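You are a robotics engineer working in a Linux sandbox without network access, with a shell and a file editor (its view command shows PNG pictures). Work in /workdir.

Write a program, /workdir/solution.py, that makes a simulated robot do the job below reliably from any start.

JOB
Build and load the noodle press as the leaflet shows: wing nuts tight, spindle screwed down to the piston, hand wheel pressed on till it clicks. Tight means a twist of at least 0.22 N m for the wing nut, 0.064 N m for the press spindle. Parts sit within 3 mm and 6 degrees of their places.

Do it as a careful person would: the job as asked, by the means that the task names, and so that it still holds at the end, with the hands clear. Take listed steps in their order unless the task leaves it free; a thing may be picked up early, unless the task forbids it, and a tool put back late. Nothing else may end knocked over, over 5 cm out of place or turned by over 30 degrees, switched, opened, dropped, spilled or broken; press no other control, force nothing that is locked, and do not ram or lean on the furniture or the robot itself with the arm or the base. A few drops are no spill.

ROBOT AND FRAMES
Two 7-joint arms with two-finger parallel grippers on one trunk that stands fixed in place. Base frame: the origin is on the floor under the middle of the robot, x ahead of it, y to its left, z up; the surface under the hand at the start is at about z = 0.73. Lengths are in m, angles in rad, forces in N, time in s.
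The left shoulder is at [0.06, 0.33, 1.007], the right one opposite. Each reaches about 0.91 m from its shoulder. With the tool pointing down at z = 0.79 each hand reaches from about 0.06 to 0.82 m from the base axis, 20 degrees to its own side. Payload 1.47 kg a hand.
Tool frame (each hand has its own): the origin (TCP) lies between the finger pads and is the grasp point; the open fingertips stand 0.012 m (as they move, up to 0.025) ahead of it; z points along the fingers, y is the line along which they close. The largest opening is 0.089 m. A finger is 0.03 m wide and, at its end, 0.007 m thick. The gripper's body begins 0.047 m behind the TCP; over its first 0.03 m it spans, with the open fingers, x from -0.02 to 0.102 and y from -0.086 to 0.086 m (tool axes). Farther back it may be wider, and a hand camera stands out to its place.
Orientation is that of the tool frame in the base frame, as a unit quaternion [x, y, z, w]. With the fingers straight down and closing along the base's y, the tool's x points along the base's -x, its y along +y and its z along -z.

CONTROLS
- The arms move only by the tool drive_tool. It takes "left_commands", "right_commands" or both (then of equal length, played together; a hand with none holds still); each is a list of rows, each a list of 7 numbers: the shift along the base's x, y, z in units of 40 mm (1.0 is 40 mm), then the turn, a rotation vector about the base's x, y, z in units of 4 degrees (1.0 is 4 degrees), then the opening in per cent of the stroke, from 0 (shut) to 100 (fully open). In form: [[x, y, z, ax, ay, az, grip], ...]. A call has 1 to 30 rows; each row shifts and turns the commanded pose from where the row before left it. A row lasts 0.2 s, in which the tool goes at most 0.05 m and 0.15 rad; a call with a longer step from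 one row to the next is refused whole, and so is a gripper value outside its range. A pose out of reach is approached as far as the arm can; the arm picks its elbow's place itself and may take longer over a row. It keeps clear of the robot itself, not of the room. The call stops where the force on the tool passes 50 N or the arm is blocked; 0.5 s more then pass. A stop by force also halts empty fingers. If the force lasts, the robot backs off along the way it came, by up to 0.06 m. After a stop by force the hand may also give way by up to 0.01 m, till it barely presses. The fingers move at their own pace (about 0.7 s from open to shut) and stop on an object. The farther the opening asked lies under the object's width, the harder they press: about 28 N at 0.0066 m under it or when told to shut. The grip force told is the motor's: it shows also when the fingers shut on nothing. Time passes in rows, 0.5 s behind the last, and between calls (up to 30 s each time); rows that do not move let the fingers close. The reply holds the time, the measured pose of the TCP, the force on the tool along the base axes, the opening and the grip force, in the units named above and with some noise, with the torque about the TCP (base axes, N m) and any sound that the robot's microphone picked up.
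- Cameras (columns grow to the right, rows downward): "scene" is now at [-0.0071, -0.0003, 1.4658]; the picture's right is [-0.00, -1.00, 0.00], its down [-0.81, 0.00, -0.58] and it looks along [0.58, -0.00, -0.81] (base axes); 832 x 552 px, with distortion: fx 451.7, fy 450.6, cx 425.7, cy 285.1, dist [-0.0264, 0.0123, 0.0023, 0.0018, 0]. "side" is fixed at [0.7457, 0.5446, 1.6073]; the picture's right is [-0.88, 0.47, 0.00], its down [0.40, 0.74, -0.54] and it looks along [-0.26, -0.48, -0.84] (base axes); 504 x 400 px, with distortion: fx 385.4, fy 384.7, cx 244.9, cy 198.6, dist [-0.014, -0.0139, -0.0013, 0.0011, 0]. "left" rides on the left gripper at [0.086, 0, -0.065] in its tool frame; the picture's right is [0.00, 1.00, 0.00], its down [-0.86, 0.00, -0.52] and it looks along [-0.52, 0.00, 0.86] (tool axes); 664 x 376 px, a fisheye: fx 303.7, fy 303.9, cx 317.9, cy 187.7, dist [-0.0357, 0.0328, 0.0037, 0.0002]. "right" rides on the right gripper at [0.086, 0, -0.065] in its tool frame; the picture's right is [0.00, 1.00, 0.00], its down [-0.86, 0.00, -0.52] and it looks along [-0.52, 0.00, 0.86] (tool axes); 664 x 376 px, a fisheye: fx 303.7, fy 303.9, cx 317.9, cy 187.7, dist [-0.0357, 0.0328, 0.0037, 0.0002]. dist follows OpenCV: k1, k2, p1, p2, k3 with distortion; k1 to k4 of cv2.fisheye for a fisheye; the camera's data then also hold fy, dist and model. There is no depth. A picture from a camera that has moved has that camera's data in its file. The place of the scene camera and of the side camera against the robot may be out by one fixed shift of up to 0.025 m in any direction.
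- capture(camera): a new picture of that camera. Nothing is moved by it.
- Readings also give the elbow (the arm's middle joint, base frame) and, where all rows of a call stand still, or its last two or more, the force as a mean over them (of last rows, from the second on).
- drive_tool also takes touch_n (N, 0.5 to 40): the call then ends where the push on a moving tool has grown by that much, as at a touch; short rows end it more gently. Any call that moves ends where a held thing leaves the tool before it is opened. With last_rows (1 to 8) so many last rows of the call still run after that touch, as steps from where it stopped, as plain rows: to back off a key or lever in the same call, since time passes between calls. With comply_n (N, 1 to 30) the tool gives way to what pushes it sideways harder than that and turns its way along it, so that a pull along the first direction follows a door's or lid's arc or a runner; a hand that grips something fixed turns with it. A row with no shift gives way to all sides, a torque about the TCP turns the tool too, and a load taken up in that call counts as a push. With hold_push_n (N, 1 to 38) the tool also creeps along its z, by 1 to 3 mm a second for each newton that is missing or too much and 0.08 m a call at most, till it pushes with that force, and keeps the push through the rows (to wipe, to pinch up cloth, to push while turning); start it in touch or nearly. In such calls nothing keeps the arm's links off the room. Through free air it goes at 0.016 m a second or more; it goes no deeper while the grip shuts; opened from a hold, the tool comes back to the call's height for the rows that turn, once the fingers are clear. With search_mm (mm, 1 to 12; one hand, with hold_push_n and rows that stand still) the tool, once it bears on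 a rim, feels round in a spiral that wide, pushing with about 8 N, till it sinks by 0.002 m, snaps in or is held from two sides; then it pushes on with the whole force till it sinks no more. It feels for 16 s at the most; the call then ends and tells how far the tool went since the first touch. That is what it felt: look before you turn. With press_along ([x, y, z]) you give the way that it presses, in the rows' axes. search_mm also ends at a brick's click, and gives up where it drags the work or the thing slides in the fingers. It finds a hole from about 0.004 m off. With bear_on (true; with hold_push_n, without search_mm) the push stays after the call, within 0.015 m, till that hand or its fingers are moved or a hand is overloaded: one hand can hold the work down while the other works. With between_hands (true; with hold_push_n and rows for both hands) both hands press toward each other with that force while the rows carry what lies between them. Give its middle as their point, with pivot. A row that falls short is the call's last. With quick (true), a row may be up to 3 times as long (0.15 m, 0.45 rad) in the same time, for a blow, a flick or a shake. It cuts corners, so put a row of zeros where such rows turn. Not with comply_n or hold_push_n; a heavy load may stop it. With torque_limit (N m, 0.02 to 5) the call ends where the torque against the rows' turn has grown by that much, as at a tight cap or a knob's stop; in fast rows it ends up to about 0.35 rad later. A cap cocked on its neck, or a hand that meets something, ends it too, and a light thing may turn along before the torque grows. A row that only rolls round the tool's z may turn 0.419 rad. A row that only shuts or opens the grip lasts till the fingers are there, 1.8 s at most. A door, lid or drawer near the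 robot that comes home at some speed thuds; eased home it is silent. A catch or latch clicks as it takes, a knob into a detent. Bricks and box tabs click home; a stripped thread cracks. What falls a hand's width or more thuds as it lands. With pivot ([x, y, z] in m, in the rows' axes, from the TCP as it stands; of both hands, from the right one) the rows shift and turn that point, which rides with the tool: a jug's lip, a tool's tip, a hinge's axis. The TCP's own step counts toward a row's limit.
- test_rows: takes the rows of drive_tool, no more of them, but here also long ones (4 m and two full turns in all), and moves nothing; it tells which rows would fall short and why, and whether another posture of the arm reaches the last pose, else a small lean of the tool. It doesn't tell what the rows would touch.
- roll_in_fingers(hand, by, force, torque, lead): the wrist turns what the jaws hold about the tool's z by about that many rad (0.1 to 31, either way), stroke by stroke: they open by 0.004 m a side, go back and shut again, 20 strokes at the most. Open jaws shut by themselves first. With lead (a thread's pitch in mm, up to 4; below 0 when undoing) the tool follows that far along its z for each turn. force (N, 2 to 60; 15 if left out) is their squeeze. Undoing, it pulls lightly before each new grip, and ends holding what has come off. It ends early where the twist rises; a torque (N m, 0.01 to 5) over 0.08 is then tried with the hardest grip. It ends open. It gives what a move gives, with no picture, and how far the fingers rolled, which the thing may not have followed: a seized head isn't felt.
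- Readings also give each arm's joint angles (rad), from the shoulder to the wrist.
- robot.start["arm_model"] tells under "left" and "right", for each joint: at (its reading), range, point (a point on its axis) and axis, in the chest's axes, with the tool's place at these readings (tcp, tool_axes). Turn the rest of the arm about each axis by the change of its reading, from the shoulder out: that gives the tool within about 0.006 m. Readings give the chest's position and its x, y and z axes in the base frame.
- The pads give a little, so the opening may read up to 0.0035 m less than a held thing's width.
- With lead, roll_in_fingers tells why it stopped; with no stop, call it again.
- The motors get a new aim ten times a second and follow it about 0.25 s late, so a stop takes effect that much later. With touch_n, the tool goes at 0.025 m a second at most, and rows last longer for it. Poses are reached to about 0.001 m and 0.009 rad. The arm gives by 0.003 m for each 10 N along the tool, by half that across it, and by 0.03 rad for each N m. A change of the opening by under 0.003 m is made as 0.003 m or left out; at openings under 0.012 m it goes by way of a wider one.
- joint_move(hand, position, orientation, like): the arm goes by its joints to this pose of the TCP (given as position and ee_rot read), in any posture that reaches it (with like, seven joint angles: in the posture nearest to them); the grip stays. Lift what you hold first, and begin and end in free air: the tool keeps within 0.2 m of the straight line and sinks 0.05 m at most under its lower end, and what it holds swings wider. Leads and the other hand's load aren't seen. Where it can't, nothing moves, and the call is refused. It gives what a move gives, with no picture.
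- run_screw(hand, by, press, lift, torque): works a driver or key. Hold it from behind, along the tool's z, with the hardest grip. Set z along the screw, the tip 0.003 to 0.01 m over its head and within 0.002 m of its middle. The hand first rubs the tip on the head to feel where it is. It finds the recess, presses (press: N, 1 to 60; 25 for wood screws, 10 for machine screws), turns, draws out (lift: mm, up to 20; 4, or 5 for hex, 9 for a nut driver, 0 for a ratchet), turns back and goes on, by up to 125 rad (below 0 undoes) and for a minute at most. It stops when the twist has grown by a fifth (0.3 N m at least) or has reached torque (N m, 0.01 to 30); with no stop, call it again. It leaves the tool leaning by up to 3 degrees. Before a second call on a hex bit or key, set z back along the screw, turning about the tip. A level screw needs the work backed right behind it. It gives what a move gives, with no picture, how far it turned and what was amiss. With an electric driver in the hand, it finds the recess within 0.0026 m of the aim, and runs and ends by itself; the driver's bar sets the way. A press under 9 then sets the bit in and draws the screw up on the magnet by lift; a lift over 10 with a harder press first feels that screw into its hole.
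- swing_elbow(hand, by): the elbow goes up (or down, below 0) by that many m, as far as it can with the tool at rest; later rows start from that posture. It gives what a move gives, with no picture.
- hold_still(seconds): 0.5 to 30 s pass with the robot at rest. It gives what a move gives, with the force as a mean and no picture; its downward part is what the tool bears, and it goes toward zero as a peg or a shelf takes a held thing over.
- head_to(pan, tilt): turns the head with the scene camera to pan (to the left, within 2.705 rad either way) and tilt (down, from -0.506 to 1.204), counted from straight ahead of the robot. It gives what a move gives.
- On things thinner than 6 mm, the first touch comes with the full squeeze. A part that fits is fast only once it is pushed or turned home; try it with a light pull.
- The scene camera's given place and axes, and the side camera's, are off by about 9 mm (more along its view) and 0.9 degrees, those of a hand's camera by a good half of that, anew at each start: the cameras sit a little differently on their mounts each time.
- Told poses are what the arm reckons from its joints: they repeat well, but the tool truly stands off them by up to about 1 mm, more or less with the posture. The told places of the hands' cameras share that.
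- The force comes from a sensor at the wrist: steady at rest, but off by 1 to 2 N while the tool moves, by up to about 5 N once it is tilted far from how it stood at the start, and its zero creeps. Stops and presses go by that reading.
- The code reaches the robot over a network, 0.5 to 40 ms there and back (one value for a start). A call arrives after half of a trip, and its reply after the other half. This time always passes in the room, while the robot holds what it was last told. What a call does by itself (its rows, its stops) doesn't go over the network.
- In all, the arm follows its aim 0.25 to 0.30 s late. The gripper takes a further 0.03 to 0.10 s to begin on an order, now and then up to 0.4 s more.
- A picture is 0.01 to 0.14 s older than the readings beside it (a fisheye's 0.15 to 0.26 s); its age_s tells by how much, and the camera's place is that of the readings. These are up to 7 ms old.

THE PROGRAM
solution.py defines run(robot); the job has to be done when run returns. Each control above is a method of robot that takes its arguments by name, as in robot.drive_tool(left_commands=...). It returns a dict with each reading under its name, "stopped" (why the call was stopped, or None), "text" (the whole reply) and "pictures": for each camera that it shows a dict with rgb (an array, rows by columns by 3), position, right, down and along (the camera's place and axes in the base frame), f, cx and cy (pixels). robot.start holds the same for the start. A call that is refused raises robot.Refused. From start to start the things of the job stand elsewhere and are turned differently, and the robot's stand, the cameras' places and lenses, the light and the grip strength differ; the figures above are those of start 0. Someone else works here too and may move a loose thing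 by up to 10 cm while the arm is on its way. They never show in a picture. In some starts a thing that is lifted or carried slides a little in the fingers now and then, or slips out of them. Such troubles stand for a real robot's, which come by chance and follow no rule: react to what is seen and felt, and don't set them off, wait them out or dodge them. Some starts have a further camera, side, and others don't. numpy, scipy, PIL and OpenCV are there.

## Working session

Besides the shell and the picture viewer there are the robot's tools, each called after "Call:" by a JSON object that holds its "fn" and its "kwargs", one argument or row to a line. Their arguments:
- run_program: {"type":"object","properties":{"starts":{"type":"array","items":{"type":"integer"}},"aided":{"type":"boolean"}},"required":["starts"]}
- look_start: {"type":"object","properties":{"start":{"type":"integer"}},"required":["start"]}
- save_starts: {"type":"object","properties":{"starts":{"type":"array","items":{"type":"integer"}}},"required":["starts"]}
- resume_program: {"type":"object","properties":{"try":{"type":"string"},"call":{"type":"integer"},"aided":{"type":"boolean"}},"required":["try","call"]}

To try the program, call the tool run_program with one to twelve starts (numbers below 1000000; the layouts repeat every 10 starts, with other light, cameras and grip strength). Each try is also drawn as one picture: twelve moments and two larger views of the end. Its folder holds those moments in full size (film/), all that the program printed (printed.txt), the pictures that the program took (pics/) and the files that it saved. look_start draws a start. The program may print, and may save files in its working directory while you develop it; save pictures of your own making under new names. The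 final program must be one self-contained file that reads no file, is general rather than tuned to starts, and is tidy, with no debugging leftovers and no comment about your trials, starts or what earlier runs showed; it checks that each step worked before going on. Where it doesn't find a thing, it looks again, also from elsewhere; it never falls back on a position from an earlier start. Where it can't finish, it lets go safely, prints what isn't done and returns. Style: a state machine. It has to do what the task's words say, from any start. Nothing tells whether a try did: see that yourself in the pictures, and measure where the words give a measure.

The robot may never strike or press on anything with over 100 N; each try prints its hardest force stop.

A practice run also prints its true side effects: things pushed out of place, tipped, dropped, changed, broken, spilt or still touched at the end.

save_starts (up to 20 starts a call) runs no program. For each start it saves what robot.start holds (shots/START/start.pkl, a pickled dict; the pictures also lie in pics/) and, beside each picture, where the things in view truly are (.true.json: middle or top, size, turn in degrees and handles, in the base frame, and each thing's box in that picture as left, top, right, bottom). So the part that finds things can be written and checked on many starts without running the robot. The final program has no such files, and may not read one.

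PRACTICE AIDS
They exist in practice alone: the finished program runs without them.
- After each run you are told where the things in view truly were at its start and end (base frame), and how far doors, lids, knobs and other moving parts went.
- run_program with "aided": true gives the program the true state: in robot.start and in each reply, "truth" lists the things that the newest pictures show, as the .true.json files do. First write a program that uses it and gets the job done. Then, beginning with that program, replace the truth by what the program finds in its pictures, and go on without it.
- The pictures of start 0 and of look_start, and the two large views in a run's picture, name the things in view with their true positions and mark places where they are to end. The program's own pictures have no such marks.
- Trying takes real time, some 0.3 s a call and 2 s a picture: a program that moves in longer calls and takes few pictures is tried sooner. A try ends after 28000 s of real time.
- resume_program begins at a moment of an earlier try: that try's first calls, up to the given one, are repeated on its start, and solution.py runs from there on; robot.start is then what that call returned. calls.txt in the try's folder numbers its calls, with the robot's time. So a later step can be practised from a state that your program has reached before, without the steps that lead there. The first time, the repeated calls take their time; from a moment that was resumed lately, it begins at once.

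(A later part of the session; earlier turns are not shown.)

```bash
cd /workdir && cat src/20_parts* src/60_arm* src/80_steps* src/85_bench*
```

```text
# ---------------------------------------------------------------- the parts and the hand

TABLE = 0.730
PLATE = 0.014
RING_TOP = PLATE + 0.004
ROD_X, ROD_Y, ROD_TOP = 0.095, 0.013, 0.176
DIE_X, DIE_Y = 0.0885, -0.0315
EYE = 0.012
RIB = 0.024
SIDES = (-1, 1)


def die(colour):
    return Shape(Tube(colour, 0.026, 0.0213, 0.012, 0.024), Tube(colour, 0.0205, 0.017, 0, 0.0119),
                 Tube(colour, 0.017, 0, 0, 0.004, drawn=False))


def cross_piece(outer, inner, height):
    """The yoke or the bridge: a middle ring with a bar and an eye on either side."""
    bars = [box("steel", (side * (outer - 0.004), side * 0.086), (-0.0105, 0.0105), (0, EYE)) for side in SIDES]
    eyes = [Tube("steel", 0.0147, 0.005, 0, EYE, x=side * ROD_X) for side in SIDES]
    return Shape(Tube("steel", outer, inner, 0, height), *bars, *eyes)


def wing(side):
    corners = [(0.008, 0.001), (0.020, 0.009), (0.021, 0.0215), (0.012, 0.0215), (0.008, 0.010)]
    return Prism("brass", [(side * x, z) for x, z in corners], -0.002, 0.002)


SHAPES = {
    "base": Shape(Tube("green", 0.0425, 0.0395, PLATE, RING_TOP - 0.001, y=ROD_Y),
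                  box("green", (-0.125, 0.125), (-0.065, 0.065), (0, PLATE - 0.002)),
                  box("green", (-0.123, 0.123), (-0.063, 0.063), (0.001, PLATE), drawn=False),
                  *[Tube("green", 0.0252, 0.022, PLATE, RING_TOP, side * DIE_X, DIE_Y) for side in SIDES],
                  *[Tube("chrome", 0.004, 0, PLATE, ROD_TOP, side * ROD_X, ROD_Y) for side in SIDES]),
    "rod": Shape(Tube("chrome", 0.004, 0, PLATE, ROD_TOP)),
    "stand": Shape(Tube("beech", 0.018, 0.0067, 0.012, 0.041, x=0.045),
                   box("beech", (-0.085, 0.085), (-0.035, 0.035), (0, 0.012)),
                   box("beech", (-0.046, -0.034), (-0.028, 0.028), (0.012, RIB))),
    "bowl": Shape(Tube("blue", 0.045, 0.042, 0.026, 0.029), Tube("white", 0.043, 0.040, 0.016, 0.0259, drawn=False),
                  Tube("white", 0.040, 0.037, 0.003, 0.016, drawn=False), Tube("white", 0.037, 0, 0, 0.003, drawn=False)),
    "sieve": Shape(Tube("bamboo", 0.0295, 0.0265, 0, 0.038), Tube("bamboo", 0.0264, 0, 0.001, 0.003, drawn=False)),
    "short pillar": Shape(Tube("walnut", 0.0123, 0.005, 0, 0.050)),
    "long pillar": Shape(Tube("walnut", 0.0123, 0.005, 0, 0.070)),
    "yoke": cross_piece(0.0293, 0.0217, EYE),
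    "bridge": cross_piece(0.016, 0.0065, 0.020),
    "brass die": die("brass"),
    "copper die": die("copper"),
    "black die": die("black"),
    "seal": Shape(Tube("red", 0.020, 0.017, 0, 0.004)),
    "barrel": Shape(Tube("brass", 0.020, 0.0173, 0, 0.050)),
    "dough": Shape(Tube("white", 0.016, 0, 0.003, 0.045), Tube("white", 0.013, 0, 0, 0.048)),
    "piston": Shape(Tube("walnut", 0.0165, 0, 0, 0.024)),
    "wing nut": Shape(Tube("brass", 0.009, 0.0043, 0, 0.010), wing(-1), wing(1)),
    "spindle": Shape(Tube("chrome", 0.014, 0, 0.0521, 0.064), Tube("chrome", 0.005, 0, 0, 0.016),
                     Tube("chrome", 0.006, 0, 0.016, 0.052), Tube("chrome", 0.0048, 0, 0.0641, 0.075)),
    "wheel": Shape(Tube("red", 0.029, 0.022, 0, 0.013), Tube("red", 0.0116, 0.0053, 0, 0.014),
                   Tube("red", 0.0219, 0.0117, 0.001, 0.008, drawn=False)),
    "leaflet": Shape(Prism("white", [(0, 0), (0.165, 0), (0.165, 0.286)], -0.212, 0.212)),
}

# Brightness, red over green and green over blue of each material, as logarithms against the table's: middle and spread.
TINTS = {
    "table": ((-0.2, 0.01, 0.02), (0.5, 0.05, 0.09)),
    "side table": ((-0.3, -0.40, -0.10), (0.5, 0.10, 0.10)),
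    "brass": ((-0.70, 0.15, 0.65), (0.6, 0.12, 0.28)),
    "copper": ((-0.90, 0.52, 0.23), (0.6, 0.18, 0.20)),
    "black": ((-1.20, -0.10, -0.26), (0.6, 0.08, 0.12)),
    "steel": ((-0.25, -0.10, -0.24), (0.6, 0.05, 0.08)),
    "chrome": ((-0.35, -0.08, -0.17), (0.6, 0.05, 0.09)),
    "white": ((0.00, -0.07, -0.17), (0.4, 0.04, 0.06)),
    "blue": ((-0.30, -0.11, -0.33), (0.5, 0.06, 0.12)),
    "walnut": ((-0.65, 0.24, 0.13), (0.5, 0.08, 0.12)),
    "red": ((-0.85, 0.75, -0.08), (0.5, 0.30, 0.18)),
    "bamboo": ((-0.70, 0.08, 0.16), (0.4, 0.05, 0.10)),
    "beech": ((-0.30, 0.14, 0.10), (0.4, 0.07, 0.10)),
    "green": ((-0.90, -0.32, -0.14), (0.5, 0.08, 0.10)),
}


def likeness(tint, colour):
    middle, spread = TINTS[colour]
    return np.exp((tint - np.float32(middle)) ** 2 @ (-0.5 / np.float32(spread) ** 2))


@dataclass(eq=False)
class Thing:
    kind: str
    pose: np.ndarray
    score: float = 0.0
    missing: bool = False

    @property
    def shape(self):
        return SHAPES[self.kind]

    @property
    def middle(self):
        return carry(self.pose, self.shape.middle)

    @property
    def skin(self):
        return carry(self.pose, self.shape.skin)

    def holds(self, points, margin=0.0):
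        return self.shape.holds(carry(np.linalg.inv(self.pose), points), margin)


FULL_OPENING = 0.089
FINGERS = [4, 5, 8, 9]
PAD_SETBACK = 0.0015


def fingertip(opening):
    """How far the fingertips stand ahead of the TCP: the fingers swing on links."""
    return np.sqrt(0.055 ** 2 - (opening / 2 - 0.009) ** 2) - 0.0296


@functools.cache
def hand_shape(opening_mm):
    half, tip = opening_mm / 2000, fingertip(opening_mm / 1000)
    knuckle = np.interp(half, (0, 0.0155, 0.029, 0.0445), (0.055, 0.068, 0.077, 0.087))
    solids = [Prism("dark", [(-0.022, -0.047), (0.022, -0.047), (0.038, -0.14), (0.038, -0.17), (-0.038, -0.17),
                             (-0.038, -0.14)], -0.053, 0.053),
              box("dark", (-0.058, -0.028), (-0.018, 0.018), (-0.135, -0.087)),
              Prism("dark", [(0.076, -0.076), (0.098, -0.063), (0.113, -0.088), (0.091, -0.101)], -0.014, 0.014),
              Prism("dark", [(0.036, -0.116), (0.082, -0.089), (0.088, -0.098), (0.038, -0.129)], -0.006, 0.006)]
    for side in SIDES:
        solids += [box("dark", (-0.015, 0.015), (side * half, side * (half + 0.007)), (tip - 0.008, tip)),
                   box("dark", (-0.016, 0.016), (side * half, side * (half + 0.013)), (tip - 0.045, tip - 0.008)),
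                   box("dark", (-0.015, 0.015), (side * half, side * (half + 0.026)), (tip - 0.066, tip - 0.042)),
                   box("dark", (-0.009, 0.009), (side * (half + 0.02), side * knuckle), (tip - 0.092, tip - 0.056))]
    return Shape(*solids)


@functools.cache
def finger_shape(opening_mm):
    return Shape(*hand_shape(opening_mm).solids[4:])


# ---------------------------------------------------------------- the arms

SHOULDER = np.array([0.06, 0.33, 1.007])
ARM_SPAN = 0.640
WRIST_RANGE = np.radians(155)


class Trouble(Exception):
    """Something did not go as planned; the job takes stock and tries again."""


def pointing(position, heading, lean=0.0, roll=0.0):
    """A tool pose: the camera toward the heading, the gripper leaning toward the camera and rolled sideways."""
    return frame(position) @ turn("ZYX", heading, lean, 180 + roll)


def line(start, goal, step, turn_step=0.12):
    """The poses along the shortest way from the start to the goal, the start left out."""
    twist = np.r_[goal[:3, 3] - start[:3, 3], Rotation.from_matrix(goal[:3, :3] @ start[:3, :3].T).as_rotvec()]
    count = int(max(np.linalg.norm(twist[:3]) / step, np.linalg.norm(twist[3:]) / turn_step)) + 1
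    return [twisted(start, twist * (k + 1) / count) for k in range(count)]


class Arm:
    def __init__(self, robot, name, side):
        self.robot, self.name, self.side = robot, name, side
        self.shoulder = SHOULDER * (1, side, 1)
        self.opening, self.sounds = FULL_OPENING, ""
        self.read(robot.start)
        self.aim = self.pose
        picture = robot.start["pictures"][name]
        self.mount = frame((picture["position"] - self.pose[:3, 3]) @ camera_axes(picture))

    def read(self, reply):
        self.reply = reply
        self.pose = frame(reply[f"{self.name}_position"], Rotation.from_quat(reply[f"{self.name}_ee_rot"]).as_matrix())
        self.width = reply[f"{self.name}_width"]
        self.squeeze = reply[f"{self.name}_finger_force"]
        self.force = np.array(reply.get(f"{self.name}_mean force", reply[f"{self.name}_contact_force"]))
        self.torque = np.array(reply[f"{self.name}_torque"])
        self.joints = reply[f"{self.name}_joint angles"]
        self.sounds += "".join(line for line in reply["text"].splitlines() if "heard" in line)

    @property
    def wrist_roll(self):
        return np.degrees(self.posture(self.aim)[6])

    @property
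    def elbow_drift(self):
        return abs(self.joints[2])

    def grips(self, grasp):
        return abs(self.width - (grasp.shut or grasp.width)) < 0.004 and self.squeeze > 1.2

    def wrist(self, tools):
        """Where the wrist's middle stands for these tool poses: it sits off the tool's axis, toward the shoulder."""
        along = tools[..., :3, 2]
        flange = tools[..., :3, 3] - 0.247 * along
        inward = self.shoulder - flange
        inward = inward - (inward * along).sum(-1, keepdims=True) * along
        return flange + 0.076 * inward / np.linalg.norm(inward, axis=-1, keepdims=True)

    def stretch(self, tools):
        return np.linalg.norm(self.wrist(tools) - self.shoulder, axis=-1)

    def bearing(self, tools):
        away = tools[..., :3, 3] - 0.247 * tools[..., :3, 2] - self.shoulder
        return np.arctan2(away[..., 1], away[..., 0])

    def posture(self, tools):
        """Tool poses as position, swing away from straight down and roll of the wrist."""
        along = tools[..., :3, 2]
        axis = np.cross(-UP, along)
        sine = np.linalg.norm(axis, axis=-1, keepdims=True) + 1e-12
        swing = axis / sine * np.arctan2(sine, -along[..., 2:])
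        level = Rotation.from_rotvec(-swing).apply(np.array(tools[..., :3, 0]))
        roll = wrapped(np.arctan2(level[..., 1], level[..., 0]) - self.bearing(tools), 2 * np.pi)
        return np.concatenate([tools[..., :3, 3], swing, roll[..., None]], -1)

    def tool_in(self, posture):
        swung = frame(posture[:3], Rotation.from_rotvec(posture[3:6]).as_matrix())
        return swung @ pointing((0, 0, 0), np.degrees(posture[6] + self.bearing(swung @ turn("x", 180))))

    def drawn_in(self, tool):
        """The pose, brought toward the shoulder as far as it takes to be in reach."""
        away = (self.wrist(tool) - self.shoulder) * (1, 1, 0)
        return shifted(tool, -1.1 * max(self.stretch(tool) - ARM_SPAN, 0) * away / np.linalg.norm(away))

    def sweep(self, start, goal):
        """The poses from the start to the goal on a way that never winds the wrist past its end."""
        first, last = self.posture(start), self.posture(goal)
        if gap(start, self.aim) < 0.3 and np.trace(start[:3, :3].T @ self.aim[:3, :3]) > 2.99:
            first[6] = self.side * self.joints[6] + wrapped(first[6] - self.side * self.joints[6], 2 * np.pi)
        change = last - first
        turning = np.linalg.norm(change[3:6]) + abs(change[6] + self.bearing(goal) - self.bearing(start))
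        count = int(max(np.linalg.norm(change[:3]) / 0.035, turning / 0.125)) + 1
        return [self.drawn_in(self.tool_in(first + change * k / count)) for k in range(1, count)] + [goal]

    def rows(self, poses):
        steps = zip([self.aim, *poses], poses)
        grip = float(np.clip(100 * self.opening / FULL_OPENING, 0, 100))
        return [[*((b[:3, 3] - a[:3, 3]) / 0.04).tolist(),
                 *(Rotation.from_matrix(b[:3, :3] @ a[:3, :3].T).as_rotvec(degrees=True) / 4).tolist(), grip] for a, b in steps]

    def drive(self, poses, **options):
        """Goes through the poses, a row for each; tells why the arm stopped on the way, if it did."""
        for first in range(0, len(poses), 30):
            batch = poses[first:first + 30]
            self.read(self.robot.drive_tool(**{f"{self.name}_commands": self.rows(batch)}, **options))
            self.aim = batch[-1]
            if self.reply["stopped"] or gap(self.aim, self.pose) > 0.012:
                self.aim = self.pose
                return self.reply["stopped"] or "the arm fell short"
        return None

    def follow(self, poses):
        """Goes through the poses in free air and comes to rest."""
        dense = [pose for a, b in zip([self.aim, *poses], poses) for pose in line(a, b, 0.045, 0.14)]
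        stopped = self.drive(dense + poses[-1:] * 3)
        if stopped:
            raise Trouble(stopped)
        self.aim = line(self.aim, self.pose, np.inf, np.inf)[0] if gap(self.aim, self.pose) > 0.003 else self.eased()

    def eased(self):
        """The aim, moved part of the way to the reading: the joints' coarse steps average out, a lasting offset does not."""
        turn_off = Rotation.from_matrix(self.pose[:3, :3] @ self.aim[:3, :3].T).as_rotvec()
        return twisted(self.aim, 0.35 * np.r_[self.pose[:3, 3] - self.aim[:3, 3], turn_off])

    def move(self, goal, step=0.015):
        self.follow(line(self.aim, goal, step, 0.08))

    def feel(self, goal, step, push=3.5):
        """Goes toward the goal until the tool touches something; tells whether it did."""
        stopped = self.drive(line(self.aim, goal, step, 0.03) + [goal], touch_n=push)
        if stopped and "force on the tool" not in stopped:
            raise Trouble(stopped)
        return bool(stopped)

    def with_roll(self, tool, degrees):
        """The pose, turned about the tool's axis till the wrist's roll is that many degrees."""
        return tool @ turn("z", np.degrees(self.posture(tool)[6]) - degrees)

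    def roll(self, degrees, pace, advance=0.0, **options):
        """Turns the tool about its own axis and moves it along it; tells why it stopped early, if it did."""
        shares = (*spaced(0, 1, pace / abs(degrees))[1:], 1, 1)
        return self.drive([self.aim @ frame(share * advance * UP) @ turn("z", share * degrees) for share in shares], **options)

    def raise_elbow(self):
        """Brings the elbow back over the line from the shoulder to the hand; it drifts sideways as the arm works."""
        like = np.array(self.joints)
        like[[0, 2, 4, 6]] = -self.side * self.bearing(self.aim), 0, 0, self.side * self.posture(self.aim)[6]
        self.read(self.robot.joint_move(hand=self.name, position=self.aim[:3, 3].tolist(), like=like.tolist(),
                                        orientation=Rotation.from_matrix(self.aim[:3, :3]).as_quat().tolist()))

    def resting_twist(self):
        """The torque about the upright, as the mean of a few readings at rest."""
        twists = [self.torque[2]]
        for _ in range(2):
            self.drive([self.aim])
            twists.append(self.torque[2])
        return np.mean(twists)

    def set_opening(self, opening):
        self.opening = min(opening, FULL_OPENING)
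        self.drive([self.aim] * 3)

    def look(self):
        picture = self.robot.capture(camera=self.name)["pictures"][self.name]
        return View(picture, self.pose, self.width, self.mount)


# ---------------------------------------------------------------- the leaflet's steps

@dataclass(frozen=True)
class Step:
    """One part to put in place. In the frame of the part that receives it: its place, and the height of the mouth.
    It may be let slide so far, and be aimed by so much play toward the press's axis.
    A part with a catch stops that high over its place and is screwed or pressed from there."""
    kind: str
    receiver: str
    place: tuple
    mouth: float
    slide: float = 0.0
    play: float = 0.0
    catch: float = 0.0


def leaflet_steps():
    tip, yoke = ROD_TOP + 0.003, PLATE + 0.050
    bridge = yoke + EYE + 0.070

    def on_rods(kind, z, **more):
        return [Step(kind, "base", (side * ROD_X, ROD_Y, z), tip, **more) for side in SIDES]

    return [Step("bowl", "base", (0, ROD_Y, PLATE), RING_TOP),
            Step("copper die", "base", (-DIE_X, DIE_Y, PLATE), RING_TOP),
            Step("black die", "base", (DIE_X, DIE_Y, PLATE), RING_TOP),
            Step("sieve", "bowl", (0, 0, 0.005), 0.012, play=0.003),
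            *on_rods("short pillar", PLATE, slide=0.06),
            Step("yoke", "base", (0, ROD_Y, yoke), tip, slide=0.01),
            Step("brass die", "yoke", (0, 0, 0), EYE, slide=0.003, play=0.0004),
            Step("seal", "brass die", (0, 0, 0.012), 0.024, slide=0.014, play=0.0004),
            Step("barrel", "brass die", (0, 0, 0.016), 0.024, play=0.0004),
            Step("dough", "barrel", (0, 0, -0.012), 0.050, slide=0.04, play=0.0004),
            Step("piston", "barrel", (0, 0, 0.036), 0.050, slide=0.01, play=0.0004),
            *on_rods("long pillar", yoke + EYE, slide=0.02),
            Step("bridge", "base", (0, ROD_Y, bridge), tip),
            *on_rods("wing nut", bridge + EYE, catch=0.008),
            Step("spindle", "bridge", (0, 0, -0.006), 0.020, catch=0.008),
            Step("wheel", "spindle", (0, 0, 0.064), 0.075, catch=0.004)]


@dataclass(frozen=True)
class Thread:
    """How a part is screwed home. In degrees: the whole turn, that of a stroke and that of a row. The height of the
    fingertips over the part's place, and the opening that clears it. The twists at which it bears and is tight."""
    whole: float
    stroke: float
    pace: float
    tips: float
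    clear: float
    bearing: float
    tight: float


THREADS = {"wing nut": Thread(2100, 180, 22, 0.0045, 0.056, 0.15, 0.42),
           "spindle": Thread(1400, 270, 12, 0.0510, 0.044, 0.09, 0.16)}


# ---------------------------------------------------------------- what is known of the table

STOCK = {"base": 1, "stand": 1, "yoke": 1, "bridge": 1, "bowl": 1, "sieve": 1, "brass die": 1, "copper die": 1,
         "black die": 1, "wheel": 1, "seal": 1, "barrel": 1, "long pillar": 2, "short pillar": 2, "piston": 1,
         "dough": 1, "wing nut": 2, "spindle": 1}


def upright(thing, z):
    return standing(*thing.middle[:2], z, yaw_of(thing.pose))


class Bench:
    """The things of the job, those of them that are built into the press, and points on all other things."""

    def __init__(self):
        self.things, self.built, self.clutter = [], [], np.zeros((0, 3))

    def named(self, kind):
        return next((thing for thing in self.built + self.things if thing.kind == kind), None)

    def loose(self, kind):
        return [thing for thing in self.things if thing.kind == kind and thing not in self.built and not thing.missing]

    def besides(self, thing):
        return [other for other in self.things if other is not thing]

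    def obstacles(self, without=None):
        return Obstacles(np.vstack([np.zeros((1, 3)), *(other.skin for other in self.besides(without))]))

    def planner(self, thing):
        return Planner(thing, self.besides(thing), self.clutter)

    def burden(self, thing):
        """A loose part that lies on the thing, or else the thing itself."""
        lifted = thing.skin + 0.012 * UP
        return next((other for kind in PATCHES for other in self.loose(kind)
                     if other is not thing and other.holds(lifted, 0.001).any()), thing)

    def place(self, step):
        """Where the step's part is to stand."""
        base = self.named("base").pose
        spot = carry(self.named(step.receiver).pose, step.place)
        inward = (carry(base, (0, ROD_Y, 0)) - spot) * (0.5, 0.5, 0)
        return standing(*(spot + inward * min(1, step.play / (np.linalg.norm(inward) + 1e-9))), yaw_of(base))

    def seat(self, step):
        place = self.place(step)
        turns = range(0, 360, 180 if step.kind in ("yoke", "bridge") else 15)
        poses = np.array([shifted(place, step.catch * UP) @ turn("z", yaw) for yaw in turns])
        return Seat(poses, place[2, 3] - step.place[2] + step.mouth, step.slide)

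    def offset(self, thing, step):
        """How far the thing is from the step's place: to the side, upward, and in tilt."""
        away, tilt = thing.middle - carry(self.place(step), thing.shape.middle), tilt_of(thing.pose)
        return np.linalg.norm(away[:2]), away[2], min(tilt, 180 - tilt) if thing.kind in REVERSIBLE else tilt

    def free_seats(self, thing):
        """Seats on the bare table, well within the reach of both hands; the best first."""
        others = self.obstacles(thing).sparse
        spots = grid(spaced(0.33, 0.62, 0.02), spaced(-0.34, 0.34, 0.02), [TABLE])
        free = cKDTree(np.vstack([others.points, self.clutter])[:, :2]).query(spots[:, :2])[0]
        far = np.linalg.norm(np.abs(spots) - SHOULDER * (1, -1, 1), axis=1)
        costs = np.maximum(far - 0.66, 0) + 0.1 * np.linalg.norm(spots - thing.middle, axis=1) - 2 * np.minimum(free, 0.11)
        resting = frame((0, 0, 0.005)) @ turn("y", 80) if thing.kind == "spindle" else np.eye(4)
        resting[:2, 3] -= carry(resting, thing.shape.middle)[:2]
        for _ in range(6):
            spot = spots[costs.argmin()]
            costs[np.linalg.norm(spots - spot, axis=1) < 0.07] = np.inf
            poses = np.array([standing(*spot, yaw) @ resting for yaw in range(0, 360, 15)])
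            poses = poses[others.distances(thing.shape, poses).min(1) > 0.02]
            if len(poses):
                yield Seat(poses, poses[0, 2, 3] + 0.002, 0.014, final=False, on_press=False)

    def move_press(self, pose):
        base = self.named("base")
        change = pose @ np.linalg.inv(base.pose)
        for thing in (base, *self.built):
            thing.pose = change @ thing.pose

    def sight_press(self, views, receiver, known):
        """Measures the base anew, with all that stands on it, and then the part that receives the next one."""
        seen = tracked(self.named("base"), views, known, 0.002)
        if seen.score < 0.6 * sure("base"):
            raise Trouble("the press is not where it was")
        self.move_press(seen.pose)
        if receiver != "base":
            seen = tracked(self.named(receiver), views, known, 0.002, SLIDING)
            if seen.score > 0.6 * sure(receiver):
                self.named(receiver).pose = seen.pose

    def take_stock(self, views, area):
        """Checks the loose things in the area against the views, and looks there for those that are missing."""
        for thing in self.things:
            inside = all(low < at < high for at, (low, high) in zip(thing.middle, area))
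            if inside and thing.kind != "leaflet" and thing not in self.built:
                self.check_on(thing, views)
        chart = Chart(views, area)
        for kind, count in STOCK.items():
            known = [thing for thing in self.things if not thing.missing]
            for new in find(kind, count - sum(thing.kind == kind for thing in known), chart, known):
                lost = [thing for thing in self.things if thing.kind == kind and thing.missing]
                self.update(min(lost, key=lambda thing: gap(thing.pose, new.pose)), new) if lost else self.things.append(new)

    def check_on(self, thing, views):
        known = [other for other in self.things if not other.missing]
        seen = fitted(thing, views, known, 0.003)
        if seen.score < 0.5 and thing.kind in PATCHES:
            seen = max(seen, fitted(thing, views, known, 0.008, FREE), key=lambda fit: fit.score + 0.05 * (fit is seen))
        thing.missing = True
        if seen.score > sure(thing.kind):
            self.update(thing, seen)

    def update(self, thing, seen):
        if thing.kind == "base":
            self.move_press(seen.pose)
        thing.pose, thing.missing = seen.pose, False
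        for floor in (TABLE, TABLE + PLATE):
            if tilt_of(thing.pose) < 4 and abs(thing.pose[2, 3] - floor) < 0.003:
                thing.pose = upright(thing, floor)
```

```bash
cd /workdir && cat src/70_plan* && cat devtail.py
```

```text
# ---------------------------------------------------------------- grasps

@dataclass(frozen=True)
class Patch:
    """Where the pads may press on a part: a rectangle across the closing line, in the part's frame turned by the yaw.
    The pads must cover the least height of it. A soft part has an opening of its own to shut to."""
    width: float
    zs: tuple
    xs: tuple = (0.0, 0.0)
    y: float = 0.0
    yaw: float = 0.0
    roll: float = 0.0
    cost: float = 0.0
    least: float = 0.0045
    shut: float = 0.0
    rough: bool = False


@dataclass(frozen=True, eq=False)
class Grasp:
    """The tool's pose in the part's frame. A rough grasp will do to move the part, but not to fit it."""
    pose: np.ndarray
    width: float
    cost: float
    shut: float = 0.0
    rough: bool = False
    by_wall: bool = False


def bar_patches(nearest):
    return [Patch(0.021, (0.001, EYE), (x - 0.014, x + 0.014), roll=roll, cost=5 * abs(x), least=least, rough=bool(roll))
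            for middle in (nearest, 0.063) for x in (-middle, middle) for roll, least in ((0, 0.005), (-11, 0.003), (11, 0.003))]


REVERSIBLE = ("short pillar", "long pillar", "barrel", "dough", "piston", "seal", "yoke")
FITTED_FROM_ABOVE = ("wing nut", "spindle", "wheel")
DIE_PATCHES = [Patch(0.052, (0.0135, 0.024))]
PATCHES = {
    "bowl": [Patch(0.006, (0.014, 0.029), y=side * 0.0405, roll=-side * 12) for side in SIDES],
    "sieve": [Patch(0.059, (0.005, 0.038))],
    "short pillar": [Patch(0.0246, (0.015, 0.050))],
    "long pillar": [Patch(0.0246, (0.030, 0.070))],
    "yoke": bar_patches(0.047),
    "bridge": [*bar_patches(0.034), Patch(0.032, (0.0125, 0.020), yaw=90, least=0.0035, rough=True),
               *[Patch(0.032, (0.002, 0.020), roll=roll, cost=abs(roll) / 25, least=0.008, rough=True) for roll in (-20, 0, 20)]],
    "brass die": DIE_PATCHES,
    "copper die": DIE_PATCHES,
    "black die": DIE_PATCHES,
    "seal": [Patch(0.040, (-0.006, 0.004), yaw=90, least=0.007, shut=0.017, rough=True)],
    "barrel": [Patch(0.040, (0.015, 0.050))],
    "dough": [Patch(0.032, (0.025, 0.046), shut=0.0272)],
    "piston": [Patch(0.033, (0.004, 0.024))],
    "wing nut": [Patch(0.018, (0.0015, 0.010), least=0.003), *[Patch(0.041, (0.009, 0.021), yaw=yaw, cost=0.5, rough=True) for yaw in (75, 90, 105)]],
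    "spindle": [Patch(0.028, (0.052, 0.064)), Patch(0.012, (0.010, 0.048), cost=1.0, rough=True)],
    "wheel": [Patch(0.058, (0.002, 0.013))],
}

# The seal keeps its shape only when taken by its wall, one finger inside it, whose corners then bear on the ring.
WALL_WIDTH = 0.0112
WALL_GRASP = Grasp(pointing((0, 0.020 - WALL_WIDTH / 2, 0.0015 + fingertip(WALL_WIDTH)), 0), WALL_WIDTH, 1.0, by_wall=True)


def covered_height(patch, tips):
    """How much of the patch the pads cover with the fingertips at this pose: its mean height, on the worse side."""
    xs, zs = spaced(*patch.xs, 0.002), spaced(*patch.zs, 0.0005)
    local = carry(np.linalg.inv(tips), grid(patch.y + patch.width / 2 * np.array(SIDES), xs, zs)[:, [1, 0, 2]])
    covered = (np.abs(local[:, 0]) < 0.0145) & (local[:, 2] < -PAD_SETBACK) & (local[:, 2] > -0.03)
    return np.ptp(patch.zs) * covered.reshape(2, -1).mean(1).min()


@functools.cache
def grasps(kind):
    """All the ways to hold a part, the surest first. The more of a patch the pads cover, the surer the hold."""
    found, itself = [WALL_GRASP] * (kind == "seal"), Obstacles(SHAPES[kind].skin)
    leans = np.arange(-112.5, 113, 7.5) if SHAPES[kind].round else np.arange(-52.5, 53, 7.5)
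    for patch in PATCHES[kind]:
        tall = np.ptp(patch.zs) > 0.025
        for lean, aside, height in itertools.product(leans, [0] if tall else [0, -0.007, 0.007, -0.011, 0.011],
                                                     np.arange(*patch.zs, 0.006 if tall else 0.002)):
            deeper = min(0.008, 0.4 * patch.width) * (abs(lean) > 55)
            tips = pointing((np.mean(patch.xs), patch.y, height), 0, lean, patch.roll) @ frame((aside, 0, deeper))
            pose = turn("z", patch.yaw) @ tips @ frame((0, 0, -fingertip(patch.width)))
            covered = covered_height(patch, tips)
            if covered > patch.least and itself.room(pose[None], patch.width + 0.005).min() > 0.0005:
                rough = patch.rough or (kind in FITTED_FROM_ABOVE and (lean, aside) != (0, 0))
                found.append(Grasp(pose, patch.width, patch.cost + 3 * np.exp(-covered / 0.007) + 25 * abs(aside), patch.shut, rough))
    return sorted(found, key=lambda grasp: grasp.cost)


def alike_poses(kind, pose):
    """The poses in which the part looks the same as in this one."""
    shape, poses = SHAPES[kind], [pose]
    if kind in REVERSIBLE and tilt_of(pose) > 45:
        poses.append(pose @ frame(shape.high[2] * UP) @ turn("x", 180))
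    if shape.round and tilt_of(pose) > 5:
        poses = [pose @ turn("z", np.degrees(np.arctan2(pose[2, 1], pose[2, 0]))) for pose in poses]
    return np.array([pose @ turn("z", yaw) for pose in poses for yaw in range(0, 360, 15 if shape.round else 180)])


# ---------------------------------------------------------------- room to move

ROOMY = 0.025
HOVER = 0.07
GROUND = 0.0012
CRUISING_HEIGHT = TABLE + 0.125


class Obstacles:
    """Points on everything that the hand must keep clear of."""

    def __init__(self, points):
        self.points = points

    def around(self, place, radius=0.25):
        return Obstacles(self.points[(np.abs(self.points - place).max(1) < radius) | (self.points[:, 2] > TABLE + 0.15)])

    def sparse(self):
        cells = np.floor(self.points / 0.012).astype(int) @ (1, 1000, 1000000)
        return Obstacles(self.points[np.unique(cells, return_index=True)[1]])

    def distances(self, shape, poses, most=ROOMY):
        """For each pose of the shape and each of its solids: how far it is at least from the nearest point."""
        local = (self.points - poses[:, None, :3, 3]) @ poses[:, :3, :3]
        close = np.ones(local.shape[:2], bool)
        for axis in range(3):
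            close &= (local[..., axis] > shape.low[axis] - most) & (local[..., axis] < shape.high[axis] + most)
        least, local, counts = np.full((len(poses), len(shape.solids)), most), local[close], close.sum(1)
        if len(local):
            distances = np.column_stack([solid.distance(local) for solid in shape.solids])
            least[counts > 0] = np.minimum.reduceat(distances, (np.cumsum(counts) - counts)[counts > 0]).clip(max=most)
        return least

    def room(self, tools, opening, most=ROOMY):
        """For each tool pose: the room around the fingers, and that around the rest of the hand."""
        distances = self.distances(hand_shape(round(1000 * opening)), tools, most)
        return np.column_stack([distances[:, FINGERS].min(1), np.delete(distances, FINGERS, 1).min(1)])

    def passable(self, tools, opening):
        """A quick test that rules out the tool poses in which the hand is plainly in the way."""
        rooms = np.minimum(self.sparse.room(tools, opening, 0.005), ground_room(tools, opening) - (GROUND, 0.004))
        return (rooms > (0, 0.004)).all(1)

    def forearm_room(self, arm, tool):
        wrist, tall = arm.wrist(tool), self.sparse.points[self.sparse.points[:, 2] > TABLE + 0.06]
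        joints = np.array([carry(tool, (0, 0, -0.2)), carry(tool, (0, 0, -0.26)),
                           *(wrist + share * (arm.shoulder - wrist) for share in (0, 0.1, 0.2, 0.3, 0.4))])
        return min(np.sqrt(((tall[:, None] - joints) ** 2).sum(2).min(initial=1)), joints[:, 2].min() - TABLE) - 0.06


def ground_room(tools, opening):
    """For each tool pose: how high the fingers and the rest of the hand stand over the table."""
    vertices = [solid.vertices for solid in hand_shape(round(1000 * opening)).solids]
    lowest = np.column_stack([(tools[:, 2, :3] @ corners.T).min(1) for corners in vertices]) + tools[:, 2, 3:] - TABLE
    return np.column_stack([lowest[:, FINGERS].min(1), np.delete(lowest, FINGERS, 1).min(1)])


def tightness(fingers, body):
    """The cost of so little room around the hand."""
    if fingers < 0.001 or body < 0.004:
        return np.inf
    return 0.6 * max(1 - fingers / 0.005, 0) ** 2 + 2.5 * max(1 - body / 0.02, 0) ** 2


def strain(arm, tools):
    """The cost of these tool poses for the arm."""
    postures, stretch = arm.posture(tools), arm.stretch(tools)
    swing, roll = np.degrees(np.linalg.norm(postures[:, 3:6], axis=1)), np.abs(postures[:, 6])
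    outward = ((tools[:, :3, 3] - arm.shoulder) * tools[:, :3, 2])[:, :2].sum(1)
    across = np.maximum(-arm.side * tools[:, 1, 3], 0)
    cost = (across + 0.4 * (swing / 45) ** 2 + 1.5 * np.maximum(1 - (ARM_SPAN - stretch) / 0.03, 0) ** 2
            + 0.2 * (roll / WRIST_RANGE) ** 4 + 2 * np.maximum(-outward, 0) + 2 * np.maximum(0.35 - stretch, 0))
    return np.where((stretch < ARM_SPAN) & (stretch > 0.22) & (roll < WRIST_RANGE) & (swing < 80), cost, np.inf)


@dataclass
class Stance:
    """How the hand takes or leaves a part: the part's pose, how wide the fingers stand and how far the part is let fall."""
    cost: float
    part: np.ndarray = None
    opening: float = 0.0
    drop: float = 0.0


@dataclass
class Plan:
    arm: Arm
    thing: Thing
    grasp: Grasp
    take: Stance
    leave: Stance
    seat: "Seat"

    @property
    def cost(self):
        return self.grasp.cost + self.take.cost + self.leave.cost


@dataclass
class Seat:
    """Where a part is to go: the poses it may have there, the height at which it first meets what receives it,
    and how far it may be let slide down the rest of the way. From a seat that is not final it is taken again."""
    poses: np.ndarray
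    mouth: float
    slide: float = 0.0
    final: bool = True
    on_press: bool = True


def backed_off(tool, distance):
    return tool @ frame((0, 0, -distance))


class Planner:
    """Chooses the arm and the grasp with which one thing is taken from where it is and left at a seat."""

    def __init__(self, thing, others, clutter):
        self.thing = thing
        self.others = Obstacles(np.vstack([other.skin for other in others]))
        self.near = self.others.around(thing.middle)
        self.itself = Obstacles(thing.skin)
        self.clutter = Obstacles(clutter).around(thing.middle)
        self.poses = alike_poses(thing.kind, thing.pose)
        for stand in others:
            if (thing.kind, stand.kind) == ("seal", "stand") and tilt_of(thing.pose) < 5 and thing.middle[2] > TABLE + RIB:
                # Shut across its rib, the fingers would pull the seal off balance.
                self.poses = np.array([standing(*thing.pose[:3, 3], yaw_of(stand.pose) + yaw) for yaw in (0, 180)])
        self.taking = functools.cache(self.taking)

    def cost_to_take(self, arm, tool, width, opening):
        way = np.array([backed_off(tool, distance) for distance in (0, 0.02, 0.045, HOVER)])
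        fingers, body = np.vstack([self.near.room(way, opening), self.near.room(way[:1], width),
                                   self.itself.room(way, opening) + (0.001, 0.008)]).min(0)
        unknown = self.clutter.room(way[:1], opening).min()
        return tightness(fingers, min(body, self.near.forearm_room(arm, tool))) + 2 * np.clip(1 - unknown / 0.008, 0, 1)

    def taking(self, arm, grasp):
        tools = self.poses @ grasp.pose
        costs, best = strain(arm, tools), Stance(np.inf)
        order = np.argsort(costs)[:np.isfinite(costs).sum()]
        for k in order[self.near.passable(tools[order], grasp.width)]:
            for spare in (0.011,) if grasp.by_wall else (0.022, 0.012):
                cost, opening = costs[k] + 30 * (0.022 - spare), min(grasp.width + spare, FULL_OPENING)
                if cost < best.cost - 0.05:
                    cost += self.cost_to_take(arm, tools[k], grasp.width, opening)
                    best = min(best, Stance(cost, self.poses[k], opening), key=lambda stance: stance.cost)
        return best

    @staticmethod
    def cost_to_leave(near, arm, tool, width, opening, rise):
        down = np.array([shifted(tool, height * UP) for height in spaced(0, rise, 0.025)])
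        away = np.array([backed_off(tool, distance) for distance in (0, 0.02, 0.05)])
        fingers, body = np.vstack([near.room(down, width), near.room(away, opening)]).min(0)
        return tightness(fingers, min(body, near.forearm_room(arm, tool)))

    def leaving(self, arm, grasp, seat, near, budget):
        tools, best = seat.poses @ grasp.pose, Stance(budget)
        rise = seat.mouth - seat.poses[0, 2, 3] + 0.03
        costs = np.maximum(strain(arm, tools), strain(arm, frame(rise * UP) @ tools))
        opening = min(grasp.width + 0.009, FULL_OPENING)
        drops = np.array([drop for drop in DROPS if drop <= seat.slide])
        order = np.argsort(costs)[:(costs < budget).sum()]
        for k in order[near.passable(frame(drops[-1] * UP) @ tools[order], grasp.width)][:8]:
            raised = np.array([shifted(tools[k], drop * UP) for drop in drops])
            clear = near.passable(raised, grasp.width) if costs[k] < best.cost - 0.05 else []
            for drop, tool in list(zip(drops[clear], raised[clear]))[:3]:
                cost = costs[k] + 30 * drop
                if cost < best.cost - 0.05:
                    cost += self.cost_to_leave(near, arm, tool, grasp.width, opening, rise - drop)
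                    best = min(best, Stance(cost, seat.poses[k], opening, drop), key=lambda stance: stance.cost)
        return best

    def plan(self, arms, seat, shunned=(), limit=7.0):
        """The cheapest plan under the limit, or None. Shunned are the pairs of an arm and a grasp that have failed."""
        near, best = self.others.around(seat.poses[0, :3, 3] + 0.05 * UP), None
        usable = [grasp for grasp in grasps(self.thing.kind) if not (grasp.rough and seat.final)]
        held = np.array([grasp.pose for grasp in usable])
        options = []
        for arm in arms:
            taking, leaving = (strain(arm, (poses @ held[:, None]).reshape(-1, 4, 4)).reshape(len(held), -1).min(1)
                               for poses in (self.poses, seat.poses))
            options += [(grasp.cost + a + b, b, arm, grasp) for grasp, a, b in zip(usable, taking, leaving)]
        for least, leaving, arm, grasp in sorted(options, key=lambda option: option[0]):
            if least >= limit:
                break
            take = self.taking(arm, grasp)
            if grasp.cost + take.cost + leaving >= limit or (arm, grasp) in shunned:
                continue
            leave = self.leaving(arm, grasp, seat, near, limit - grasp.cost - take.cost)
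            if leave.part is not None:
                best = Plan(arm, self.thing, grasp, take, leave, seat)
                limit = 0.9 * best.cost - 0.1
        return best


DROPS = (0.0, 0.003, 0.006, 0.010, 0.014, 0.018, 0.022, 0.026, 0.030, 0.035, 0.040, 0.050, 0.060)


def route(arm, start, goal, obstacles, opening, load=None):
    """The lowest way from one tool pose to another that leaves room around the hand and its load (shape, pose in hand)."""
    def room(tools):
        tools = np.array(tools)
        carried = obstacles.sparse.distances(load[0], tools @ load[1]).min() if load else ROOMY
        return min(obstacles.sparse.room(tools, opening).min(), ground_room(tools, opening).min(), carried,
                   *(obstacles.forearm_room(arm, tool) for tool in tools))

    wanted, best = min(0.022, room([start, goal]) - 0.002), (-np.inf, None)
    lowest = 0.0 if gap(start, goal) < 0.05 else CRUISING_HEIGHT
    for height in [lowest, *np.arange(CRUISING_HEIGHT + 0.035, 1.1, 0.035)]:
        ends = [arm.drawn_in(shifted(pose, (height - pose[2, 3]) * UP)) if height > pose[2, 3] else pose for pose in (start, goal)]
        poses = line(start, ends[0], 0.03) + ends[:1] + arm.sweep(*ends) + ends[1:] + line(ends[1], goal, 0.03)
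        least = room([pose for a, b in zip([start, *poses], poses) for pose in line(a, b, 0.02, 0.1)])
        if least >= wanted:
            return poses
        best = max(best, (least, poses), key=lambda option: option[0])
    if best[0] < min(wanted, 0.006):
        raise Trouble("there is no free way for the hand")
    return best[1]




# ================= DEV
import pickle, time, traceback, os
np.set_printoptions(precision=2, suppress=True, linewidth=200)
cv2.setNumThreads(1)
import ctypes
    for _f in ('scipy_openblas_set_num_threads64_', 'scipy_openblas_set_num_threads', 'openblas_set_num_threads'):
        if hasattr(ctypes.CDLL(_l), _f): getattr(ctypes.CDLL(_l), _f)(1)
LOG = open('log.txt', 'w', buffering=1)
def log(*a): LOG.write(' '.join(map(str, a)) + '\n')
class Proxy:
    def __init__(s, r, n=0): s.r = r; s.n = n; s.start = dict(r.start, pictures=pickle.load(open('/workdir/shots/0/start.pkl', 'rb'))['pictures']) if RESUME else r.start; s.Refused = r.Refused; s.t = r.start['time']; s.truth = None
    def __getattr__(s, name):
        if name.startswith('__'): raise AttributeError(name)
        f = getattr(s.r, name)
        def call(**k):
            s.n += 1
            try: r = f(**k)
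            except s.Refused as e: log(f'  #{s.n} {name} REFUSED', e); raise
            h = k.get('hand') or ('left' if 'left_commands' in k else 'right')
            if name == 'capture': log(f'  #{s.n} capture'); s.truth = r.get('truth')
            elif name == 'test_rows': log(f'  #{s.n} test', r['text'][:300].replace('\n', ' '))
            else:
                s.t = r['time']
                extra = [l for l in r['text'].split('\n') if not l.startswith(('left_', 'right_', 'time', 'chest', 'head', 'stopped')) and 'joints allow' not in l]
                o = {a: b for a, b in k.items() if not a.endswith('commands')}
                log(f"  #{s.n} t{r['time']:.0f} {'' if name == 'drive_tool' else name} {h[0]} n{len(k.get(h + '_commands', []))} {o or ''}", r[h + '_position'], 'F', r.get(h + '_mean force', r[h + '_contact_force']), 'T', r[h + '_torque'], 'w', r[h + '_width'], r[h + '_finger_force'], 'q', np.degrees(np.array(r[h + '_joint angles'])[[0, 1, 2, 4, 6]]).round().astype(int), (r['stopped'] or '')[:70], *extra)
            return r
        return call
LOOKS = []
TN = {'noodle press base':'base','noodle bowl':'bowl','bamboo sieve':'sieve','ring yoke':'yoke','press bridge':'bridge','red seal':'seal','brass barrel':'barrel','rice dough':'dough','wooden piston':'piston'}
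_look = Arm.look
def look(self):
    v = _look(self); v.n = self.robot.n; T = self.robot.truth
    LOOKS.append(dict(n=v.n, arm=self.name, tool=v.tool, opening=v.opening, mount=self.mount, state=getattr(JOB, 'now', ''), kind=JOB.plan and JOB.plan.thing.kind, held=None if JOB.held is None else JOB.held.copy(), things=[(t.kind, t.pose.copy()) for t in JOB.bench.things], truth=T))
    if T and JOB.plan and JOB.now not in ('search', 'survey', 'approach'):
        th = JOB.plan.thing if JOB.held is None else JOB.in_hand
        ds = [(np.array(t['centre']) - th.middle) * 1e3 for t in (T['things'] if isinstance(T, dict) else T) if TN.get(t['name'], t['name']) == th.kind and 'centre' in t]
        if ds: log('    truth-belief', min(ds, key=np.linalg.norm).round(1))
    return v
Arm.look = look
_fitted = fitted
def fitted(thing, views, known, reach, freedoms=None, least_colour=0.0):
    r = _fitted(thing, views, known, reach, freedoms, least_colour)
    if JOB.now not in ('survey', 'search') or (JOB.plan and thing is JOB.plan.thing): log(f'    fit {thing.kind} {r.score:.2f} d', (r.pose[:3, 3] - thing.pose[:3, 3]) * 1e3, 'rot', Rotation.from_matrix(r.pose[:3, :3] @ thing.pose[:3, :3].T).as_rotvec(degrees=True), 'at', r.pose[:3, 3].round(4).tolist())
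    return r
_sight_hold = Job.sight_hold
def sight_hold(self, view, held, reach):
    r = _sight_hold(self, view, held, reach)
    log(f'    inhand {r.kind} {reach} {r.score:.2f} d', (r.pose[:3, 3] - held[:3, 3]) * 1e3, 'rot', Rotation.from_matrix(r.pose[:3, :3] @ held[:3, :3].T).as_rotvec(degrees=True))
    return r
Job.sight_hold = sight_hold
def desc(arm, t):
    p = arm.posture(t); return f"sw{np.degrees(np.linalg.norm(p[3:6])):.0f} r{np.degrees(p[6]):.0f} s{arm.stretch(t):.3f}"
def snapshot(job):
    B = job.bench
    return dict(things=[(t.kind, t.pose) for t in B.things], clutter=B.clutter, placed=[B.things.index(t) for t in B.built], fastened=job.fastened, mounts=[a.mount for a in job.arms], aims=[a.aim for a in job.arms], openings=[a.opening for a in job.arms], n=job.robot.n)
def restore(job, d):
    B = job.bench; B.things = [Thing(k, p) for k, p in d['things']]; B.clutter = d['clutter']; B.built = [B.things[i] for i in d.get('placed', [])]
    job.fastened = d.get('fastened', False); job.robot.n = d.get('n', 0)
    for a, m in zip(job.arms, d['mounts']): a.mount = m
    for a, aim, o in zip(job.arms, d.get('aims', []), d.get('openings', [])): a.aim, a.opening = aim, o
SNAPS = []
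def wrap(name):
    f = getattr(Job, name)
    def g(self):
        self.now = name; t0 = time.process_time(); n0 = self.robot.n; done = len(self.bench.built)
        if name == 'choose':
            SNAPS.append(snapshot(self)); save()
            if done >= STOP or self.robot.t - self.robot.start['time'] > TMAX: return self.finish
        log(f'{name} [{done}] {self.step.kind} #{self.robot.n}')
        try: r = f(self)
        except Trouble as e: log('  TROUBLE', e); raise
        if name == 'choose' and self.plan:
            p = self.plan; G = p.grasp.pose; tip = carry(G, (0, 0, fingertip(p.grasp.width))); z = G[:3, 2]
            log(f"  PLAN {p.thing.kind} {'F' if p.seat.final else 'P' if p.seat.on_press else 'S'} {p.arm.name} cost {p.cost:.1f} ({p.grasp.cost:.1f} {p.take.cost:.1f} {p.leave.cost:.1f}) w {p.grasp.width} lean {np.degrees(np.arctan2(-z[0],-z[2])):.0f}/{np.degrees(np.arcsin(z[1])):.0f} tip {(tip*1e3).round()} drop {p.leave.drop} | {desc(p.arm,p.take.part@G)} | {desc(p.arm,p.leave.part@G)} cpu {time.process_time()-t0:.1f}")
        if name in ('insert', 'screw', 'tighten', 'press'):
            d = (self.in_hand.pose - self.plan.leave.part)[:3, 3] * 1e3
            log(f'    height {self.plan.thing.kind}{"" if name == "insert" else " " + name} {d[2]:.1f} drop {self.plan.leave.drop*1e3} off', d[:2], 'calls', self.robot.n - n0, 'offset', np.array(self.bench.offset(self.in_hand, self.step)) * (1e3, 1e3, 1))
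        if name in ('survey', 'search'): log('  found', [(t.kind, 'MISSING' if t.missing else '', t.middle.round(3).tolist(), round(tilt_of(t.pose))) for t in self.bench.things if name == 'survey' or t.missing or t is self.plan.thing], f'cpu {time.process_time()-t0:.1f}')
        return r
    g.__name__ = name
    setattr(Job, name, g)
for _n in STATES:
    if hasattr(Job, _n): wrap(_n)
def save(): pickle.dump(dict(snaps=SNAPS, looks=LOOKS), open('dev.pkl', 'wb'))
def which(robot):
    import glob
    P = {int(f.split('/')[-2]): pickle.load(open(f, 'rb'))['pictures']['scene']['position'] for f in glob.glob('/workdir/shots/*/start.pkl')}
    return min(P, key=lambda k: np.abs(np.subtract(P[k], robot.start['pictures']['scene']['position'])).sum())
def print(*a): log('PRINT', *a)
def run(robot):
    import builtins
    log(os.getcwd())
    global JOB
    JOB = job = Job(Proxy(robot)); job.now = ''
    try:
        state = None
        if PRELOAD:
            job.k = which(robot); restore(job, pickle.load(open(f'/workdir/tmp/pre_{job.k}.pkl', 'rb'))); state = job.choose
        job.steps = [s for s in job.steps if s.kind not in SKIP]
        if RESUME:
            ds = [d for f in RESUME for d in pickle.load(open(f'/workdir/runs/{f}/dev.pkl', 'rb'))['snaps']]
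            d = min(ds, key=lambda d: sum(np.abs(a.pose - aim).sum() for a, aim in zip(job.arms, d['aims'])))
            restore(job, d); state = job.choose
        EXPERIMENT(job, state) if EXPERIMENT else job.run(state)
    except Exception:
        traceback.print_exc(file=LOG); builtins.print(traceback.format_exc()[-600:])
    save(); builtins.print('done', len(job.bench.built), 't', job.robot.t, 'cpu', round(time.process_time()), 'MB', __import__('resource').getrusage(0).ru_maxrss // 1024)
```

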